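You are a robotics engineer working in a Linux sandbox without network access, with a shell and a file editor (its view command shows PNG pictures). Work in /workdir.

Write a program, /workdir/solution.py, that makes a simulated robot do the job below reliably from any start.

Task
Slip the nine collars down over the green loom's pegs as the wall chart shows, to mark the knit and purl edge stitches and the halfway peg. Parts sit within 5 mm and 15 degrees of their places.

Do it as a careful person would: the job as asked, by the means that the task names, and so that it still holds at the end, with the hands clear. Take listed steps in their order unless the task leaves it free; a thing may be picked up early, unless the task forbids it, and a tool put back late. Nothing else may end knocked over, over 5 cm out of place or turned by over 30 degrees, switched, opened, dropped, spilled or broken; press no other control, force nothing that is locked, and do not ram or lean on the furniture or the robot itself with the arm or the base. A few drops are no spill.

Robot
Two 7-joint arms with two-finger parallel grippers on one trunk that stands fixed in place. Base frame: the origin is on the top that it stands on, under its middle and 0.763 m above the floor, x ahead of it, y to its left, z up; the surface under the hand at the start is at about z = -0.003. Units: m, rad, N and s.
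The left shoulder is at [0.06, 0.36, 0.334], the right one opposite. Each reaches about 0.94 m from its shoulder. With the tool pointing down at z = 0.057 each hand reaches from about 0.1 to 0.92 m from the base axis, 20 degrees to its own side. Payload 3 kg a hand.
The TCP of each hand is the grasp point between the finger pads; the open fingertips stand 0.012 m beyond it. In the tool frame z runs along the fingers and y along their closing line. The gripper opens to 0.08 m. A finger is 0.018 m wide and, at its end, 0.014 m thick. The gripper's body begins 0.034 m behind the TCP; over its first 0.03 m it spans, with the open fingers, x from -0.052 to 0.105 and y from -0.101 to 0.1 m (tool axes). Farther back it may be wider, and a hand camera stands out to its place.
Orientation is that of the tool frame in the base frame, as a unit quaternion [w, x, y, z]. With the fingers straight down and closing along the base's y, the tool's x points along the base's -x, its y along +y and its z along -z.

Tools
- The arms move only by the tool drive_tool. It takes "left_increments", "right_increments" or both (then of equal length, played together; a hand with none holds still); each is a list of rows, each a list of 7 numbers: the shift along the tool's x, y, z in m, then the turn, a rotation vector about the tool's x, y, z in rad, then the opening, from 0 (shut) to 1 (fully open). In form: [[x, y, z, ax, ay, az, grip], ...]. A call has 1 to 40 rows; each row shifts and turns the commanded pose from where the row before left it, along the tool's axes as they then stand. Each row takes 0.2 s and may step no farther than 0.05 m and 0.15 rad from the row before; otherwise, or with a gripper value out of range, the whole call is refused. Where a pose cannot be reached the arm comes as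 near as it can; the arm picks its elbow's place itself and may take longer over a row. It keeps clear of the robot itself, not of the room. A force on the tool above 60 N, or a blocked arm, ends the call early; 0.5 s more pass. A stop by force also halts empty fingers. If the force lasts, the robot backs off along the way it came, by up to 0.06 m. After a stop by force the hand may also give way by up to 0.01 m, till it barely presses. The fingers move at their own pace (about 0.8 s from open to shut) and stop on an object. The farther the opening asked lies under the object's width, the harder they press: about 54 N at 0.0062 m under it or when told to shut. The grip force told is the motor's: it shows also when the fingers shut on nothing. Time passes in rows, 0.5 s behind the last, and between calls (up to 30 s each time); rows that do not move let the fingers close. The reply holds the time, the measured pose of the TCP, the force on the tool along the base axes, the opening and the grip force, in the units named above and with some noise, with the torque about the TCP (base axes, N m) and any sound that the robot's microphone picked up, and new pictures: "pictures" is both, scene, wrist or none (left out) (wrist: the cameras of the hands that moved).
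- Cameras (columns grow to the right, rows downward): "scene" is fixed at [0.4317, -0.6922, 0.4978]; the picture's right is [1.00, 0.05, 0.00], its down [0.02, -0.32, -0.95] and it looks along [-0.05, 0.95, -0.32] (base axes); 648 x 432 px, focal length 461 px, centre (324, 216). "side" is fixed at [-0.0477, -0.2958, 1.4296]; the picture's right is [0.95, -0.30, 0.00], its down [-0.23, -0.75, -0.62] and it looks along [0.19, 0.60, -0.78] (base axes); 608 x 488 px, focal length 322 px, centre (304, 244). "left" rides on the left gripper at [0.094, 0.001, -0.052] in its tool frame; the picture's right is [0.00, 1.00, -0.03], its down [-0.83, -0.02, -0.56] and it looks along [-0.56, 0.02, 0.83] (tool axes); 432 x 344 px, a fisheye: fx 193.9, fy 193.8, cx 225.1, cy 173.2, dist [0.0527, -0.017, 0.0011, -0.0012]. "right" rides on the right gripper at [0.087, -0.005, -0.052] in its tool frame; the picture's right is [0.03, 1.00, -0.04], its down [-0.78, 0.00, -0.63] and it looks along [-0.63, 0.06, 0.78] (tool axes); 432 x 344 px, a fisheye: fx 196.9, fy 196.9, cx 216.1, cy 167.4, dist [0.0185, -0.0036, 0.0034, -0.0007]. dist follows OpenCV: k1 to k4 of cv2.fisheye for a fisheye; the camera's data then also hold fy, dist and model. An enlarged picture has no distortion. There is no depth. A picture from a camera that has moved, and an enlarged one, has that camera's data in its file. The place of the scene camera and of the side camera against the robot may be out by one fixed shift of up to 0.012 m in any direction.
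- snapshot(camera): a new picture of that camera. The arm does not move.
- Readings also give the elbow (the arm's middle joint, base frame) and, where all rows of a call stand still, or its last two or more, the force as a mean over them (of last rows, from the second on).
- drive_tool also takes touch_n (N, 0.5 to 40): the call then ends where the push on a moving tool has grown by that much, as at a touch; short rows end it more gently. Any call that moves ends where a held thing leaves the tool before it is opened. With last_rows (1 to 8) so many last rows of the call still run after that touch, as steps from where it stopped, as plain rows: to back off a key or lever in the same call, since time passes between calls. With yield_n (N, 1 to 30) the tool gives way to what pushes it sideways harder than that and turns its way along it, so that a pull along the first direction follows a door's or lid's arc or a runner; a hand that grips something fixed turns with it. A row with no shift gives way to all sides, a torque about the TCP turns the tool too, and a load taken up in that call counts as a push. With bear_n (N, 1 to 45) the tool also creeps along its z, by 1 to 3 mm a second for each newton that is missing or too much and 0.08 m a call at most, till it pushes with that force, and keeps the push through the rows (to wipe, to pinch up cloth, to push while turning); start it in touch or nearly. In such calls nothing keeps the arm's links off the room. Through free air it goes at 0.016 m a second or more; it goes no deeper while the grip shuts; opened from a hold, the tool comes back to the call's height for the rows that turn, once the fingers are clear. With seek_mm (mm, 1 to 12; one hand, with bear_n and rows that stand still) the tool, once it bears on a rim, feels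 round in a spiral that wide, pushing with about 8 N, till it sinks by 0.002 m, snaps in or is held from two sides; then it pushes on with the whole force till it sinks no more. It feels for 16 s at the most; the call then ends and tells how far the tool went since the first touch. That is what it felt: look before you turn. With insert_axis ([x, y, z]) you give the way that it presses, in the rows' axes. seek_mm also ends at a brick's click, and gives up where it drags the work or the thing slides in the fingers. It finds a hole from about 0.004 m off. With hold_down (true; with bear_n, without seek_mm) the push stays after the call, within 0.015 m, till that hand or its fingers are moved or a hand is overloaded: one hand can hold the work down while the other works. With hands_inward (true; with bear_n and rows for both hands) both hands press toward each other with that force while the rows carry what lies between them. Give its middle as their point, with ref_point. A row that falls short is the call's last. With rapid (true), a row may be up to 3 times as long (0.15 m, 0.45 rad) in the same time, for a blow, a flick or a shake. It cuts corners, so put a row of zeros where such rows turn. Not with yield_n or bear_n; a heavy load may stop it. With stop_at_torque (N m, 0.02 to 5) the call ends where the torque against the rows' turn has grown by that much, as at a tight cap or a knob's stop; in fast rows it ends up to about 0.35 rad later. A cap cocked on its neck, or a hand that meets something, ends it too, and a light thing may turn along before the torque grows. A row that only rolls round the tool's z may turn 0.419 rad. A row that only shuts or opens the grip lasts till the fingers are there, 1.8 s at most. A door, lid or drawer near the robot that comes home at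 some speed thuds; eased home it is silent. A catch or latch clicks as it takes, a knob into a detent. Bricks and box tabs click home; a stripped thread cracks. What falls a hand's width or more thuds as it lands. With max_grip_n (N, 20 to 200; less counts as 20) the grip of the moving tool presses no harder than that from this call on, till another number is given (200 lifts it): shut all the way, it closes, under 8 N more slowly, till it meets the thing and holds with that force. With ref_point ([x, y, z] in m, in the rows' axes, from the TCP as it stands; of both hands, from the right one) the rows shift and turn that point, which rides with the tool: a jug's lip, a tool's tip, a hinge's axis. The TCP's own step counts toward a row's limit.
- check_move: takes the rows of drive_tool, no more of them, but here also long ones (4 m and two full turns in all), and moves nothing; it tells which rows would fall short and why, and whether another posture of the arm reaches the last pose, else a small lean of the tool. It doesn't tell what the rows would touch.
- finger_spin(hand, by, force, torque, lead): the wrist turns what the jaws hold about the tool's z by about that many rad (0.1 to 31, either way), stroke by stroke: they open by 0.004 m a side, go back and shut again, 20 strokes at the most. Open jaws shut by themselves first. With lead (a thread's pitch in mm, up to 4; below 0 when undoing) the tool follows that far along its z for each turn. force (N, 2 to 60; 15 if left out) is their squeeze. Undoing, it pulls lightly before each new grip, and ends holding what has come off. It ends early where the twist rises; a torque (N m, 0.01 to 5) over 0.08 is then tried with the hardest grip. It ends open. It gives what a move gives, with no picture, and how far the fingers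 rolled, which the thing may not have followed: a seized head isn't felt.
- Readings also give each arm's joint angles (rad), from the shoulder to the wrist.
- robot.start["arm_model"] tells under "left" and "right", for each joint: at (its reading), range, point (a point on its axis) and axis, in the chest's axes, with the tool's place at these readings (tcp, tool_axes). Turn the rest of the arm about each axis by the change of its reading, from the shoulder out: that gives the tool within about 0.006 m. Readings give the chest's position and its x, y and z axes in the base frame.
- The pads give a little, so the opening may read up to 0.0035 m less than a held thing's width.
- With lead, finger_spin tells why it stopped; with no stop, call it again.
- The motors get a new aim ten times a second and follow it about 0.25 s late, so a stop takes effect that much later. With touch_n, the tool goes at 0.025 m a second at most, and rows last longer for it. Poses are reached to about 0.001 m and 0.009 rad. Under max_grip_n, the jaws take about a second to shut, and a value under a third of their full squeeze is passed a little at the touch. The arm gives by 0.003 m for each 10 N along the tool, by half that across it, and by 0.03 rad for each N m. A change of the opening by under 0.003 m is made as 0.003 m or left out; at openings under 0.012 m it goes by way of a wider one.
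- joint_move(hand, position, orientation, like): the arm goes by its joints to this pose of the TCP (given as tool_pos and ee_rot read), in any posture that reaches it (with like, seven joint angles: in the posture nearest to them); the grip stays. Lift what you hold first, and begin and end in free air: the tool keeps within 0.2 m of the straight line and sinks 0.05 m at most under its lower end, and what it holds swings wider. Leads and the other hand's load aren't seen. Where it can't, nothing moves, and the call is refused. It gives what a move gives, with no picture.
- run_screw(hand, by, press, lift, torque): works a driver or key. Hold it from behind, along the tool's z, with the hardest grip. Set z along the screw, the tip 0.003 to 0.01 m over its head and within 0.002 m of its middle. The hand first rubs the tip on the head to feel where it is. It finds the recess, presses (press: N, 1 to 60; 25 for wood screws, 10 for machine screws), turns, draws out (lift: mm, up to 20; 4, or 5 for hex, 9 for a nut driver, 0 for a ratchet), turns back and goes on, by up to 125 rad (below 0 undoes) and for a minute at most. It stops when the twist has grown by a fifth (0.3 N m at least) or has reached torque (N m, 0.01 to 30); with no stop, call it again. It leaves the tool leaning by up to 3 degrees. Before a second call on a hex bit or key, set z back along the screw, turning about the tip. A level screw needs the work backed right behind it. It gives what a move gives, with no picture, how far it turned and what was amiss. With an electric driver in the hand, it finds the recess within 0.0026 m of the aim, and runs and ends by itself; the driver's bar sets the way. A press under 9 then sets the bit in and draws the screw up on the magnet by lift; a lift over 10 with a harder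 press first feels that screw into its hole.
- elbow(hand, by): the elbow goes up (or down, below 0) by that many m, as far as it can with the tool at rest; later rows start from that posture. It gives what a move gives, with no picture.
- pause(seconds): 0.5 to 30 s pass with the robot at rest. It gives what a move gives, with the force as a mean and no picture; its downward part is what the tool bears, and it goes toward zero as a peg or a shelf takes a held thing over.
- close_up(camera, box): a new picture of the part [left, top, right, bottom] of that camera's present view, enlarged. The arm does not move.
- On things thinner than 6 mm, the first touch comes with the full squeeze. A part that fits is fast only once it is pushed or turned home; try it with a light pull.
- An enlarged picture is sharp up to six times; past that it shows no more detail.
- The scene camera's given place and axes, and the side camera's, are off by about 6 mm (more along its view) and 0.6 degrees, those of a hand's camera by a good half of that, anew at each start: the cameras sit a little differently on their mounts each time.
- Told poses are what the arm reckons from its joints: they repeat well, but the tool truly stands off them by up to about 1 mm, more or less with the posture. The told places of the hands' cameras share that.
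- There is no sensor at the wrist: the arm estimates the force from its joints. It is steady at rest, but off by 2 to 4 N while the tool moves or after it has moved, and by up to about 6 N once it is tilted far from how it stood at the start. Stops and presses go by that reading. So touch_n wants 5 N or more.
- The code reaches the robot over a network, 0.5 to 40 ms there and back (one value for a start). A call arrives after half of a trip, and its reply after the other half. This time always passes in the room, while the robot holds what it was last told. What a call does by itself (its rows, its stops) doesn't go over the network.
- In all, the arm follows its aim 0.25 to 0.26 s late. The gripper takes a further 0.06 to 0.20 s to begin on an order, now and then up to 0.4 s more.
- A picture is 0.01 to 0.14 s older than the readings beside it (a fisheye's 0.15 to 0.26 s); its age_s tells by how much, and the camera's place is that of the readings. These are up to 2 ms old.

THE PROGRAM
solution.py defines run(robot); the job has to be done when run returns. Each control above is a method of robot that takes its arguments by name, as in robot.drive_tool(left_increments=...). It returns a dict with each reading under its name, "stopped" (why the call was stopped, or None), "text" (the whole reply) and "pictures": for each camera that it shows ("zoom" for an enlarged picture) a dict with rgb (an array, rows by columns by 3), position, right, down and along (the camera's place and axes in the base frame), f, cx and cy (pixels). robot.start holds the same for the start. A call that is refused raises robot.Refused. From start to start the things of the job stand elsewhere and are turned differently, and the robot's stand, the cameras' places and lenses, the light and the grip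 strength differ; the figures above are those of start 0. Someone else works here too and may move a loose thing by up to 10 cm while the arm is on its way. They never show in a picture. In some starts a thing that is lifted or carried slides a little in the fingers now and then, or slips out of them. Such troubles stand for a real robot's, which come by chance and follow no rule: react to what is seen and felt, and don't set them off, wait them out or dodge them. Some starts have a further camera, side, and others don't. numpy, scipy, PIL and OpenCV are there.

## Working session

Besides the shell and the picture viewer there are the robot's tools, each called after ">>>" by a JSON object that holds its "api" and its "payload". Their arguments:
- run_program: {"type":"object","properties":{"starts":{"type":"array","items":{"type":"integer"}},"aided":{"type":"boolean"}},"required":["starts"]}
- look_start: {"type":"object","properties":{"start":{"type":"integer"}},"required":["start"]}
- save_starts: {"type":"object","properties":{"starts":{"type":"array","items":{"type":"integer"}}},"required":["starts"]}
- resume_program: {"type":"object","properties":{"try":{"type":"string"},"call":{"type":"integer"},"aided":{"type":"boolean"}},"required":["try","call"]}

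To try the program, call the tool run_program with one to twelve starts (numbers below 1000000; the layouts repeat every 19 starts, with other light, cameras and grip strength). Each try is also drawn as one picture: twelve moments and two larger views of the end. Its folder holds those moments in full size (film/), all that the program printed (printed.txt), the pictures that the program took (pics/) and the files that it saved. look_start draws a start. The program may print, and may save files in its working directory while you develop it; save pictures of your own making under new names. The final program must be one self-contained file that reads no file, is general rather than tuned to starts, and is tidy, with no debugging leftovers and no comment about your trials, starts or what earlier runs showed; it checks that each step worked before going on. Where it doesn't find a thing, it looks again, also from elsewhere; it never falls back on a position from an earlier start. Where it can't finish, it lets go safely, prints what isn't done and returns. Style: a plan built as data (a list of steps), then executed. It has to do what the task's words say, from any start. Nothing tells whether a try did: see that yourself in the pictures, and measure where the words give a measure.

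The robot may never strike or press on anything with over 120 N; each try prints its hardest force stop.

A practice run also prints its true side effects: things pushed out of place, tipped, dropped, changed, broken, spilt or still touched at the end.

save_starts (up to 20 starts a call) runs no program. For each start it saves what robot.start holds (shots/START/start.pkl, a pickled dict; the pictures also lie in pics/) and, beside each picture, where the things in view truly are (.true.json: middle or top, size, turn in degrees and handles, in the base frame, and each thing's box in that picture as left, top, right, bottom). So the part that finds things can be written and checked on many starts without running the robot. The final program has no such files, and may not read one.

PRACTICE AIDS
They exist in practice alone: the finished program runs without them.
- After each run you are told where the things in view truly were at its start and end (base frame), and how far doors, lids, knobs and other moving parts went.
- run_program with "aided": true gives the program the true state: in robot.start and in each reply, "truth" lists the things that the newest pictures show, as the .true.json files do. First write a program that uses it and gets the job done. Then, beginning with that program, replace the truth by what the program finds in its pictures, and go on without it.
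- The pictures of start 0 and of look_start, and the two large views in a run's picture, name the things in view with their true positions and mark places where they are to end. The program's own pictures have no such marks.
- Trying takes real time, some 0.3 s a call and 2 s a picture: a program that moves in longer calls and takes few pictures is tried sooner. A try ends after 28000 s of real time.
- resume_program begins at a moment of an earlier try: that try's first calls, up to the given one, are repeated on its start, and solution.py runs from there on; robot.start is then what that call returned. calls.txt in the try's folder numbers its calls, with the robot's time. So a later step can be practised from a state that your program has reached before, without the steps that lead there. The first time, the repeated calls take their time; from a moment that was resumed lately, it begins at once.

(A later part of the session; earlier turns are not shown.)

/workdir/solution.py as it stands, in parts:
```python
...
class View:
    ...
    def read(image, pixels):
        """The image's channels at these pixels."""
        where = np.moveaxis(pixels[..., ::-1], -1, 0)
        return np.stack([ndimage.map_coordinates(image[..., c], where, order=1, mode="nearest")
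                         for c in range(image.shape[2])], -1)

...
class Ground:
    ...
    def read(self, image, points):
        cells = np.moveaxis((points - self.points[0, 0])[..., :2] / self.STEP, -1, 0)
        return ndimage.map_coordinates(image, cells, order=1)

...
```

```bash
cd /workdir && cat src/p6*.py; cat dev/wrap.py dev/drop.py
```

```text
# ---------------------------------------------------------------- the job

OVERVIEWS = np.array([(0.39, 0.1, 0.28), (0.36, 0.0, 0.33), (0.43, 0.17, 0.33)])
PARKING, RESTING = np.array([(0.36, 0.63, 0.45), (0.44, 0.12, 0.2)])
SWINGS = (0.0, 0.6, -0.6, 1.1, -1.1)


def end_of(peg):
    return HALF if abs(peg - HALF) < HALF / 2 else 0


def pegs_at(end):
    return [peg for peg in CHART if end_of(peg) == end]


class Job:
    """What is known of the table, and the actions on it."""

    def __init__(self, robot):
        self.arms = [Arm(robot, name) for name in ("left", "right")]
        self.setback_kinds = Failed, robot.Refused, ValueError, cv2.error
        self.arm = self.loom = self.stand = self.ground = None
        self.surveyed = False
        self.fresh_end = None  # the loom's end (place 0 or HALF) that this arm measured last
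        self.marks = {}        # peg of the chart -> colour of the collar seen down on it
        self.loose = []        # collars seen elsewhere
        self.stations = []     # places not yet searched for collars
        self.suspects = []     # places where a collar may just have been left
        self.misses = []       # place and yaw of grasps that did not work
        self.held = None       # the collar between the fingers, in the tool frame
        self.setbacks = 0

    @property
    def swing(self):
        """After each setback, things are looked at from another side."""
        return SWINGS[self.setbacks % len(SWINGS)]

    @property
    def overview(self):
        return OVERVIEWS[self.setbacks % len(OVERVIEWS)], 0.0, 0.5

    @property
    def travel_z(self):
        """The TCP's height at which a held collar clears the pegs."""
        return self.loom.centre[2] + 26 * MM if self.loom else 0.06

    def is_marked(self, peg):
        return self.marks.get(peg) == COLOURS[CHART[peg]]

    def seated(self, pegs):
        return [Collar(self.loom.seat(peg), UP, self.loom.scale, self.marks[peg]) for peg in pegs]

    def is_placed(self, collar):
        return any(map(collar.overlaps, self.seated(filter(self.is_marked, CHART))))

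    def obstacles(self, collar):
        """All that may be in the fingers' way, but for this collar."""
        heads, scale = self.loom.heads, self.loom.scale
        rail = np.r_[heads, (heads + np.roll(heads, 1, 0)) / 2] + (RAIL_Z - HEAD_Z) * scale * UP
        parts = [posts(heads[1:] + HEAD_R * UP, HEAD_R * scale), posts(rail, 8 * MM * scale)]
        if self.stand:
            parts += [posts(self.stand.pins, PIN_R * scale), posts(self.stand.top, 0.0)]
        others = [other for other in self.loose if other is not collar and other.match > 0.5]
        for other in others + self.seated(self.marks):
            radius = (1 if other.upright else 1.2) * COLLAR_R * scale
            parts.append(posts([other.centre + 12 * MM * UP], radius))
        return np.concatenate(parts)

    # ------------------------------------------------------------ choosing an arm

    def park(self, arm):
        if arm is self.arm:
            arm.travel(*self.overview)
        arm.travel(PARKING * [1, arm.side, 1], 0.8 * arm.side)

    def arm_for(self, point, *later):
        """The arm that best reaches the point and, if it can, the later ones too."""
        return min(self.arms, key=lambda arm: (
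            arm.strain(point) > 0.04,
            sum(map(arm.strain, [point, *later])) + 0.02 * (arm is not self.arm)))

    def use(self, arm):
        """Work with this arm from now on, with the other out of the way."""
        if arm is not self.arm:
            self.park(next(other for other in self.arms if other is not arm))
            self.arm, self.fresh_end = arm, None
            arm.travel(*self.overview)
        if not arm.calibrated:
            arm.travel(*self.overview)
            arm.calibrate()

    # ------------------------------------------------------------ looking

    def survey(self):
        """Find the loom, the stand and the collars on and around the stand."""
        self.use(self.arm or min(self.arms, key=lambda arm: norm(arm.tcp - OVERVIEWS[0])))
        self.arm.opening = FULL_GAP
        self.arm.travel(*self.overview)
        view = self.arm.snapshot()
        rough = find_loom(view, self.loom.table_z if self.loom else -3 * MM)
        if not rough:
            raise Failed("the loom is not in sight")
        self.use(self.arm_for(rough.heads[HALF], rough.heads[0]))
        self.measure_loom(rough)
        self.ground, self.stand = Ground(view, self.loom.table_z), find_stand(view, self.loom)
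        base = self.stand or self.loom
        middle = at_height(base.centre, self.loom.table_z + 10 * MM)
        grid = lattice([0.3, 0.3, 0], 0.15).reshape(-1, 3) + [0.075, 0, 0]
        self.stations = [place for place in middle + grid[norm(grid).argsort()] @ turn([0, 0, -base.yaw])
                         if 0 < place[0] < 0.56 and abs(place[1]) < 0.45]
        views = [self.look_down(place) for place in self.stations[:2]]
        self.stand, self.loose = self.stand and self.stand.refined(views), []
        if not self.stand and self.setbacks < len(OVERVIEWS):
            raise Failed("the stand is not in sight")
        for view, place in zip(views, self.stations):
            self.note_collars(view, place)
        for place in self.suspects:
            if min(norm((place - station)[:2]) for station in self.stations[:2]) > 0.06:
                self.search(at_height(place, middle[2]))
        self.suspects, self.surveyed = [], True

    def view_end(self, loom, end, reach, swing):
        """Views of one end of the loom, and the peg heads measured in them."""
        middle = loom.heads[places_at(end)].mean(0) - 12 * MM * UP
        for extra in (0.0, 0.35):
            views = self.arm.look_twice(middle, 0.06, swing + extra)
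            heads = measure_pegs(views, loom, end, reach)
            if len(heads) >= 7:
                return views, heads
        raise Failed("the loom's pegs are not where they were expected")

    def measure_loom(self, rough):
        """Measure both ends of the loom and tell them apart by the missing peg at the arrow."""
        heads, pegged = {}, {}
        for end in (HALF, 0):
            views, seen = self.view_end(rough, end, [14 * MM] * 3, self.swing)
            _, pegged[end] = peg_near(views, rough.fitted(seen, rescale=False).heads[end], rough.scale)
            heads |= seen
        if abs(pegged[0] - pegged[HALF]) < 0.17 or min(pegged.values()) > 0.45:
            raise Failed("it is unclear which end of the loom bears the arrow")
        loom = rough.fitted(heads, rescale=True)
        if np.mean([norm((loom.heads[place] - head)[:2]) for place, head in heads.items()]) > 1.2 * MM:
            raise Failed("the loom's two ends do not fit together")
        loom.yaw += np.pi * (pegged[0] > pegged[HALF])
        self.loom, self.fresh_end = loom, None

    def inspect(self, end, expected=()):
        """Measure one end of the loom and note its collars; the expected pegs must show marked."""
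        unseen = set(expected)
        for swing in SWINGS[:3]:
            views, heads = self.view_end(self.loom, end, [6 * MM, 6 * MM, 3 * MM], self.swing + swing)
            if 0 in heads:
                raise Failed("the loom is not where it was")
            self.loom, self.fresh_end = self.loom.fitted(heads, rescale=False), end
            for peg in pegs_at(end):
                colour = colour_on(views, self.loom.seat(peg), self.loom.scale)
                if colour:
                    self.marks[peg] = colour
                if colour and self.is_marked(peg):
                    unseen.discard(peg)
            if not unseen:
                return
        for peg in filter(self.is_marked, unseen):
            del self.marks[peg]
        raise Failed(f"the right collar does not show on pegs {sorted(unseen)}")

    def look_down(self, place):
        if self.arm.strain(place) > 0.1:
            self.use(self.arm_for(place))
        return self.arm.look_down(place, self.swing)

    def search(self, place):
        with suppress(OutOfReach):
            self.note_collars(self.look_down(place), place)

    def note_collars(self, view, place):
        """Add the collars that a view from above shows around a place to the loose ones."""
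        loom = self.loom
        for seen in find_collars(view, place, loom.scale):
            collar = seen.resting_at(view, loom.table_z + STAND_Z * loom.scale)
            on_stand = self.stand and self.stand.covers(collar.centre)
            if not on_stand and not loom.around(collar.centre, 12 * MM):
                collar = seen.resting_at(view, loom.table_z)
            twins = [other for other in self.loose if other.overlaps(collar)]
            if not self.is_placed(collar) and all(twin.match < collar.match for twin in twins):
                self.add_loose(collar)

    def add_loose(self, collar):
        self.loose = [collar, *(other for other in self.loose if not other.overlaps(collar))]

    def look_closely(self, guess):
        """Replace a loose collar by what two close views show of it; returns that, or None."""
        views = self.arm.look_twice(guess.centre, 0.036, self.swing)
        collar = measure_collar(views, guess.centre, [7 * MM, 7 * MM, 13 * MM], guess.scale)
        self.loose.remove(guess)
        self.stand = self.stand and self.stand.tracked(views, guess.centre)
        flat = collar and collar.centre[2] - collar.half_height < self.loom.table_z - 4 * MM
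        if not collar or flat or self.is_placed(collar):
            return None
        self.add_loose(collar)
        return collar

    def choose(self, colour, peg):
        """Find and measure a loose collar of this colour, with the arm for it in use."""
        head = self.loom.heads[peg]

        def rank(collar):
            arm = self.arm_for(collar.centre, head)
            grasp = self.grasp_for(arm, collar)
            merit = grasp.merit if grasp else -1.0
            in_the_way = bool(self.loom.around(collar.centre, 15 * MM))
            return merit > -MM, collar.match > 0.45, in_the_way, arm is self.arm, collar.upright, merit

        passed = []
        while True:
            choices = [c for c in self.loose if c.colour == colour and c not in passed]
            if choices:
                guess = max(choices, key=rank)
                self.use(self.arm_for(guess.centre, head))
                collar = self.look_closely(guess)
                if collar and collar.colour == colour and self.grasp_for(self.arm, collar):
                    return collar
                passed.append(collar)
            elif self.stations:
                self.search(self.stations.pop(0))
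            else:
                raise Failed(f"no loose {colour} collar is in sight and in reach")

    def hold_in(self, view):
        """Where the held collar's lower mouth is in the tool frame; fails unless it is upright."""
        shift, lean, match = measure_hold(view, self.held, self.arm.gap)
        if match < 0.42:
            raise Failed("the collar does not show between the fingers")
        if norm(shift) > 2.2 * MM or abs(lean) > 0.25:
            raise Failed("the collar has moved between the fingers")
        slide = shift @ view.tool * [0.6, 1, 2]  # it slides down more readily than sideways
        return self.held.centre + slide + [0, 0, COLLAR_H * self.held.scale / 2]

    # ------------------------------------------------------------ handling

    def grasp_for(self, arm, collar):
        offsets = MM * np.array([0, -2.5, 2.5, -4.5, 4.5] if collar.upright else [-2.5, 0, -4.5, 4.5])
        avoided = [yaw for place, yaw in self.misses if norm((place - collar.centre)[:2]) < 6 * MM]
        return plan_grasp(arm, collar, self.obstacles(collar), offsets, arm.bearing(collar.centre), avoided)

    def pick(self, collar):
        """Grip a collar lightly and lift it clear."""
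        arm, grasp = self.arm, self.grasp_for(self.arm, collar)
        if not grasp:
            raise Failed("the collar is out of reach")
        self.misses.append((collar.centre, grasp.yaw))
        arm.opening = grasp.width + PLAY
        arm.travel(at_height(grasp.tcp, self.travel_z), grasp.yaw)
        if arm.lower(grasp.tcp) > 3 * MM:
            raise Failed("the fingers met something beside the collar")
        for squeeze in SQUEEZES:
            if arm.grip(grasp.width - squeeze):
                break
            arm.grip(grasp.width + PLAY)
        else:
            raise Failed("the fingers do not feel the collar")
        self.held = replace(collar, centre=(collar.centre - arm.tcp) @ arm.axes * [1, 0, 1],
                            axis=collar.axis @ arm.axes)
        self.loose = [other for other in self.loose if other is not collar]
        self.carry(arm.rise, self.travel_z)
        if collar.upright:
            self.hold_in(arm.look_at_hold(self.held))
        self.misses.pop()

    def carry(self, move, *target):
        """Make a move with the held collar; where the hold wavers, go on only if it is back."""
        for _ in range(TRIES):
            with suppress(Slipped):
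                return move(*target)
            if not self.arm.settles(pressing=True):
                break
        raise Failed("the collar slipped in the fingers")

    def release_on_peg(self):
        """Let go of the collar; if it hangs on a pad, open wider and wipe it off on the rail."""
        arm, loom = self.arm, self.loom
        arm.grip(2 * COLLAR_R * loom.scale + RELEASE_PLAY)
        held, self.held = self.held, None
        arm.rise(loom.centre[2] + 8 * MM)
        if hangs_on_pad(arm.look_at_hold(held), held, arm.gap):
            arm.grip(arm.opening + 3 * MM)
            arm.lower(at_height(arm.aim, loom.table_z + RAIL_Z * loom.scale + TIP_Z))
        arm.rise(self.travel_z)

    def slip_on(self, peg):
        """Carry the held collar to a peg, slip it well down over the head and let go."""
        arm, loom = self.arm, self.loom
        head = loom.heads[peg]
        grasp = plan_grasp(arm, Collar(head - 10 * MM * UP, UP, loom.scale),
                           posts(loom.heads[1:], HEAD_R * loom.scale), self.held.centre[:1], arm.yaw)
        if not grasp:
            raise Failed(f"peg {peg} is out of reach")
        self.carry(arm.travel, at_height(grasp.tcp, self.travel_z), grasp.yaw)
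        view = arm.look(head + 4 * MM * UP, 0.036)
        mouth = self.hold_in(view)
        in_view = [i for i in loom.around(head, 0.036)
                   if i and (loom.heads[i] - head) @ heading(grasp.yaw) < 5 * MM]
        shift, match = drift(view, joined([peg_outline(view, loom.heads[i], loom.scale)
                                           for i in in_view]), [3 * MM, 3 * MM])
        if match < 0.3 or norm(shift) > 2.5 * MM:
            raise Failed("the loom is not where it was")
        head += shift + drift(view, peg_outline(view, head + shift, loom.scale), [0.6 * MM] * 2)[0]
        down = head - 14 * MM * UP - view.tool @ mouth
        if arm.lower(down) > 4 * MM and arm.lower(down, pace=1 * MM) > 11 * MM:
            raise Failed(f"the collar does not go over peg {peg}")
        self.release_on_peg()

    def free_spots(self, tilt, taker):
        """Spots of bare table in reach of the taker, each with a yaw of the hand, the best first."""
        arm, ground = self.arm, self.ground
        spots = at_height(arm.aim, self.loom.table_z) + lattice([0.36, 0.42, 0], 0.015).reshape(-1, 3)
        spots = np.array([spot for spot in spots if 0.1 < spot[0] < self.loom.centre[0] + 0.05
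                          and max(arm.strain(spot), taker.strain(spot)) < 0.03])
        things = KDTree(self.obstacles(None)[:, :2])

        def room(points, enough):
            bare = np.minimum(ground.read(ground.room, points), enough)
            return np.minimum(bare, things.query(points[:, :2])[0] - 6 * MM)

        options, bearings = [], np.array([arm.bearing(spot) for spot in spots])
        for swing in np.linspace(-1.4, 1.4, 9):
            yaws = bearings + swing
            merit = room(spots, 0.04) - 0.05 * norm(spots - arm.aim) - MM * abs(yaws - arm.yaw)
            if tilt:
                merit += room(spots + 0.078 * np.array([heading(yaw) for yaw in yaws]), 0.03)
            options += zip(merit, spots, yaws)
        for _, spot, yaw in sorted(options, key=lambda option: -option[0]):
            if arm.allows(spot, yaw) and arm.allows(spot, yaw, tilt):
                yield spot, yaw

    def set_down(self, tilt, taker):
        """Put the held collar on a free spot of the table, with the hand so tilted."""
        for spot, yaw in islice(self.free_spots(tilt, taker), 0, 150, 3):
            axes = tool_axes(yaw, tilt)
            collar = replace(self.held, centre=axes @ self.held.centre, axis=axes @ self.held.axis)
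            tip, box, body = HAND_CORNERS @ axes[2]
            z = spot[2] + MM - min(collar.centre[2] - collar.half_height, tip, box)
            if self.loom.around(spot + 0.06 * heading(yaw), 0.12):
                z = max(z, self.loom.centre[2] + 6 * MM - body)
            tcp = at_height(spot - collar.centre, z)
            above = at_height(tcp, self.travel_z), yaw, tilt
            if self.arm.can_take([above, (tcp, yaw, tilt)]):
                self.carry(self.arm.travel, *above)
                self.arm.lower(tcp)
                self.arm.grip(self.arm.opening + 2 * RELEASE_PLAY)
                self.held = None
                self.arm.rise(self.travel_z)
                return
        raise Failed("there is no free spot on the table")

    def lay_ready(self, taker):
        """Put the held collar down, on its face if it can be turned, and find it there again."""
        lying = abs(self.held.axis @ tool_axes(0, RIGHTING_TILT)[2]) > abs(self.held.axis[2]) + 0.2
        self.set_down(RIGHTING_TILT if lying else 0.0, taker)
        self.search(at_height(self.arm.tcp, self.loom.table_z + 5 * MM))

    # ------------------------------------------------------------ the steps of the plan

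    def mark(self, peg, colour):
        """Get a collar of this colour down on the peg."""
        for _ in range(5):
            if self.is_marked(peg):
                return
            if peg in self.marks:
                wrong, = self.seated([peg])
                del self.marks[peg]
                self.pick(wrong)
                self.lay_ready(self.arm)
            collar, head = self.choose(colour, peg), self.loom.heads[peg]
            if not collar.upright or self.arm.strain(head) > 0.04:
                self.pick(collar)
                self.lay_ready(self.arm_for(head) if collar.upright else self.arm)
                continue
            if self.fresh_end != end_of(peg):
                self.inspect(end_of(peg))
            if peg not in self.marks:
                self.pick(collar)
                self.slip_on(peg)
                self.inspect(end_of(peg), [peg])
        if not self.is_marked(peg):
            raise Failed(f"no {colour} collar came to stand upright within reach")

    def get_clear(self):
        """Lift the hand, and put down what it may still hold."""
        if self.arm:
            self.arm.rise(self.travel_z)
            self.suspects = self.suspects[-2:] + [self.arm.tcp]
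        if self.held:
            self.set_down(0.0, self.arm)
            self.suspects.append(self.arm.tcp)

    def attempt(self, step):
        """Carry out a step, after a setback with a fresh look at everything; True if it worked."""
        for _ in range(TRIES):
            try:
                if not self.surveyed:
                    self.get_clear()
                    self.survey()
                step.action(self, *step.arguments)
                return True
            except self.setback_kinds as reason:
                print(f"Setback ({step.text}): {reason}")
                self.setbacks, self.surveyed = self.setbacks + 1, False
        return False

    def withdraw(self):
        """End with empty hands, well above the table."""
        for _ in range(TRIES):
            try:
                self.get_clear()
                if self.arm:
                    self.arm.travel(RESTING, 0.0, 0.5)
                return
            except self.setback_kinds as reason:
                print(f"Setback (withdrawing): {reason}")


@dataclass
class Step:
    text: str
    action: callable
    arguments: tuple


PLAN = [
    *(Step(f"{kind} collar on peg {peg}", Job.mark, (peg, COLOURS[kind]))
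      for peg, kind in CHART.items()),
    Step("check of the halfway peg", Job.inspect, (HALF, pegs_at(HALF))),
    Step("check of the edge pegs", Job.inspect, (0, pegs_at(0))),
]


def run(robot):
    job = Job(robot)
    for _ in range(ROUNDS):
        undone = [step for step in PLAN if job.setbacks > PATIENCE or not job.attempt(step)]
        if not undone and all(map(job.is_marked, CHART)):
            break
    job.withdraw()
    missing = [f"{kind} collar on peg {peg}" for peg, kind in CHART.items() if not job.is_marked(peg)]
    print("Not done: " + "; ".join(missing) if missing else "All nine collars are down on their pegs.")


import pickle as _pk
_LOG=[]; _V={}
def _pack(a):
    if isinstance(a,View):
        if not hasattr(a,'_p'):
            p={k:v for k,v in a.picture.items() if k!='rgb'}
            a._p=('VIEW',cv2.imencode('.png',a.rgb)[1],p,a.place,a.axes,a.tcp,a.tool)
        return a._p
    if isinstance(a,(Collar,Placing,Grasp)): return ('OBJ',type(a).__name__,dict(vars(a)))
    if isinstance(a,(list,tuple)): return [_pack(x) for x in a]
    if isinstance(a,(Arm,Job)): return getattr(a,'name','job')
    if isinstance(a,np.ndarray): return a.copy()
    return a
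def _hook(owner,name,extra=None):
    f=owner[name] if isinstance(owner,dict) else getattr(owner,name)
    def g(*a,**k):
        if name=='measure_collar' and len(a[0])==1: return f(*a,**k)
        if name=='drift' and a[2][1]==5*MM: return f(*a,**k)
        e=[name,_pack(a),'FAILED',None]; _LOG.append(e)
        try: r=f(*a,**k)
        except Failed as x: e[2]='FAILED '+str(x); raise
        e[2]=_pack(r); e[3]=extra and extra(*a); return r
    if isinstance(owner,dict): owner[name]=g
    else: setattr(owner,name,g)
for _n in 'find_loom find_stand measure_pegs find_collars measure_collar colour_on measure_hold drift hangs_on_pad'.split(): _hook(globals(),_n)
_st=lambda a,*_:(a.gap,a.reading[a.name+'_gripper_force'],a.reading['time_s'],a.tcp,a.yaw,a.tilt,a.reading.get(a.name+'_joint angles'))
for _n in 'lower grip'.split(): _hook(Arm,_n,_st)
for _n in 'pick slip_on set_down survey park grasp_for'.split(): _hook(Job,_n)
_fo=Arm.follow
def _f(self,w,*a,**k):
    r=_fo(self,w,*a,**k)
    if r: _LOG.append(['stop',[self.name,w[-1],self.tcp,self.reading['text']],str(r),None])
    return r
Arm.follow=_f
PATIENCE=7
_run=run
def run(robot):
    try: _run(robot)
    finally:
        import resource; u=resource.getrusage(resource.RUSAGE_SELF); _LOG.append(['usage',[],(u.ru_maxrss//1024,round(u.ru_utime)),None]); _pk.dump(_LOG,open('log.pkl','wb'))


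PATIENCE=14
_so=Job.slip_on; _rng=None; _n=0
def _s(self,peg):
    global _rng,_n
    _rng=_rng or np.random.default_rng(int(self.loom.centre[0]*1e7))
    if _rng.random()<.4 and _n<4:
        _n+=1; a=self.arm; f=_rng.uniform(.4,1.05)
        p=a.aim+f*(at_height(self.loom.heads[peg],a.aim[2])-a.aim)
        self.carry(a.travel,p,a.yaw); o=a.opening; a.grip(o+.008); a.opening=o
        _LOG.append(['DROP',[p],None,None]); print('drop at',p.round(3))
    _so(self,peg)
Job.slip_on=_s
```

```bash
cd /workdir && cat src/p*.py > solution.py && cp -r src src_v1 && python3 -c "import ast;ast.parse(open('solution.py').read())" && cat dev/fin.py dev/brief.py dev/lib.py dev/show.py dev/v1.py dev/ed.py
```

```text
import sys,glob,cv2,numpy as np
from vis0 import save
ims=[]
for run in sys.argv[1:]:
    fs=sorted(glob.glob(run+'/pics/*zoom.png'),key=lambda f:int(f.split('/')[-1].split('_')[0]))
    for f in (fs[-3],fs[-1]):
        im=cv2.imread(f)[...,::-1]; im=np.clip(255*(im/255.)**.6*1.1,0,255).astype(np.uint8)
        im=cv2.resize(im[60:420,36:396],(200,200),interpolation=cv2.INTER_AREA); cv2.putText(im,run.split('start')[1],(3,14),0,.5,(255,0,0)); ims.append(im)
save('v/a.png',ims,6)
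from lib import *
for run in sys.argv[1:]:
  if not glob.glob(run+'/log.pkl'): continue
  L=log(run); print('\n==',run,L[-1][2] if L[-1][0]=='usage' else '',end='')
  for i,(n,a,r,x) in enumerate(L):
    f=isinstance(r,str) and r.startswith('FAILED')
    if n=='pick': print(f'\n{i} {a[1].colour[0]}{"" if a[1].upright else "L"} ({a[1].centre[0]*1000:.0f},{a[1].centre[1]*1000:.0f},{a[1].centre[2]*1000:.0f}) mer{L[i+1][2].merit*1000:.1f}' if L[i+1][2] else f'\n{i} nograsp',end=' ')
    elif n=='DROP': print('DROP',a[0][:2]*1000,end=' ')
    elif n=='survey': print(f'\n{i} survey',end=' ')
    elif n=='slip_on': print(f'>{a[1]}',end=' ')
    elif n=='set_down': print(f'DOWN{a[1]}',end=' ')
    if f: print('[F]',end=' '); continue
    if n=='grip' and (a[1]<.0135 or not r): print(f'g{a[1]*1000:.1f}:{x[0]*1000:.1f}/{x[1]:.0f}{"" if r else "!"}',end=' ')
    elif n=='lower': e=(x[3]-a[1])*1000; print(f'lo{norm(e[:2]):.1f},{e[2]:.0f}'+(f'/{x[1]:.0f}N' if x[1]>.5 else ''),end=' ')
    elif n=='hangs_on_pad': print('HANGS' if r else '',' '.join(f'{norm(e[2][0])*1000:.0f}:{e[2][2]:.1f}' for e in L[i+1:i+3] if e[0]=='measure_hold' and e[2][2]>.35),end=' ')
    elif n=='measure_hold' and 'hangs_on_pad' not in (L[i-1][0],L[i-2][0]): s=r[0]@a[0].tool*1000; print(f'{n[0]}h{np.sign(s[0])*norm(s[::2]):.1f},{r[1]:.1f},{r[2]:.2f}'.replace('0.','.'),end=' ')
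    elif n=='drift' and a[2][0]>MM: print(f'dr{norm(r[0])*1000:.1f}',end=' ')
    elif n=='measure_collar' and not r: print(f'(none{i})',end=' ')
    elif n=='stop': print('STOP',r.split(':')[-1][:24],end=' ')
    elif n=='measure_pegs' and r and a[3][2]<4*MM:
        d=norm(np.mean([r[p]-a[1].heads[p] for p in r],0)[:2])*1000
        if d>1.2: print(f'loom{d:.1f}',end=' ')
print()
import glob,pickle,sys,time
for _f in sorted(glob.glob('/workdir/src/p*.py')): exec(compile(open(_f).read(),_f,'exec'))
from vis0 import save
np.set_printoptions(precision=2,suppress=True,linewidth=170)
def datas():
    out={}
    for f in sorted(glob.glob('/workdir/runs/*/data.pkl')): out[int(f.split('start')[1].split('/')[0])]=f
    for s in sorted(out): yield s,pickle.load(open(out[s],'rb'))
def views(D,k): return [View(*a) for a in D[k]]
def draw(v,pts,im=None,col=(255,0,0)):
    im=v.rgb.copy() if im is None else im
    for u in np.rint(v.project(pts)).astype(int):
        if 0<=u[0]<im.shape[1] and 0<=u[1]<im.shape[0]: im[u[1],u[0]]=col
    return im
_C={}
def unpack(a):
    if isinstance(a,tuple) and a and isinstance(a[0],str) and a[0]=='VIEW':
        if id(a) not in _C: _C[id(a)]=(a,View(dict(a[2],rgb=cv2.imdecode(a[1],1)),*a[3:]))
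        return _C[id(a)][1]
    if isinstance(a,tuple) and a and isinstance(a[0],str) and a[0]=='OBJ': return globals()[a[1]](**a[2])
    if isinstance(a,list): return [unpack(x) for x in a]
    return a
def log(run):
    _C.clear(); return unpack(pickle.load(open(run+'/log.pkl','rb')))
def br(v): return np.clip(255*(v.rgb/255.)**.6*1.1,0,255).astype(np.uint8)
def dr(v,p,im,col=(0,255,255)):
    for u in v.project(p): cv2.circle(im,tuple(int(round(a)) for a in u),1,col,-1)
    return im
def cs(c): return c and f'{(c.colour or "-")[0]}{np.round(c.centre*1000,1)} t{np.degrees(np.arccos(min(1,abs(c.axis[2])))):.0f} m{c.match:.2f}'
from lib import *
L=log(sys.argv[1]); lo,hi=(int(sys.argv[2]),int(sys.argv[3])) if len(sys.argv)>2 else (0,9999)
for i,(n,a,r,x) in enumerate(L):
    if not lo<=i<=hi: continue
    if isinstance(r,str) and r.startswith('FAILED'): print(i,n,r[:110]); continue
    if n=='measure_pegs': print(i,'pegs missing',[p for p in places_at(a[2]) if p not in r],np.mean([r[p]-a[1].heads[p] for p in r],0)*1000 if r else '',''.join((e[2] or '-')[0] for e in L[i+1:i+9] if e[0]=='colour_on'))
    elif n=='find_collars': print(i,'found',' '.join(f'{c.colour[0]}{c.match:.2f}{"" if c.upright else "L"}' for c in r))
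    elif n=='measure_collar': print(i,'close',cs(r),r and (r.centre-a[1])*1000)
    elif n in('measure_hold','down_hold'): print(i,'  '+n[-9:],r[0]@a[0].tool*1000,round(r[1],2),round(r[2],2))
    elif n=='drift': print(i,'  drift',r[0]@a[0].tool*1000,round(r[1],2))
    elif n=='lower': print(i,'  lower',(x[3]-a[1])*1000,x[:3],round(x[4],2),round(x[5],2))
    elif n=='grip':
        if a[1]<.0135 or not r: print(i,'  grip',round(a[1]*1000,1),x[:3],r)
    elif n=='pick': print(i,'pick merit',round(L[i+1][2].merit*1000,1))
    elif n in('slip_on','set_down','park','survey'): print(i,n,a[1:])
    elif n=='stop': print(i,'STOP',a[0],a[1][0],a[1][1:],a[2],r[:90],[l[:200] for l in a[3].split('\n') if 'short' in l or (a[0]+'_joint angles') in l])
from lib import *
L=log(sys.argv[1]); ims=[]
for i in map(int,sys.argv[2:]):
    n,a,r,x=L[i]
    if n=='find_collars':
        v=a[0]; im=br(v)
        for c in r:
            dr(v,c.outline(v)[0][::2],im); u=v.project(c.centre); cv2.putText(im,f'{c.colour[0]}{c.match:.2f}',(int(u[0])+14,int(u[1])),0,.45,(255,255,0))
            print(i,cs(c))
        ims.append(im)
    elif n=='measure_collar':
        print(i,a[1]*1000,cs(r))
        for v in a[0]:
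            im=br(v); dr(v,a[1][None],im,(255,0,0))
            if r: dr(v,r.outline(v)[0][::2],im)
            ims.append(im)
    elif n in('measure_hold','down_hold'):
        v,h,gap=a; c=Collar(v.tcp+v.tool@h.centre+r[0],v.tool@[np.sin(r[1]),0,np.cos(r[1])],h.scale)
        ims.append(dr(v,c.outline(v)[0][::2],br(v)))
    elif n=='drift':
        v=a[0]; ims.append(dr(v,a[1][0]+r[0],br(v)))
    elif n=='measure_pegs':
        for v in a[0]:
            ims.append(dr(v,np.array(list(r.values())),br(v)))
print([i.shape for i in ims])
save('v/a.png',[cv2.resize(i,(432,432)) for i in ims],3)
def sub(path, old, new):
    s=open('/workdir/src/'+path).read()
    assert s.count(old)==1,(path,s.count(old),old[:60])
    open('/workdir/src/'+path,'w').write(s.replace(old,new))
def block(path, start, end, new):
    s=open('/workdir/src/'+path).read()
    assert s.count(start)==1,(path,s.count(start),start)
    i=s.index(start); j=s.index(end,i+len(start)) if end else len(s)
    open('/workdir/src/'+path,'w').write(s[:i]+new+s[j:])
```

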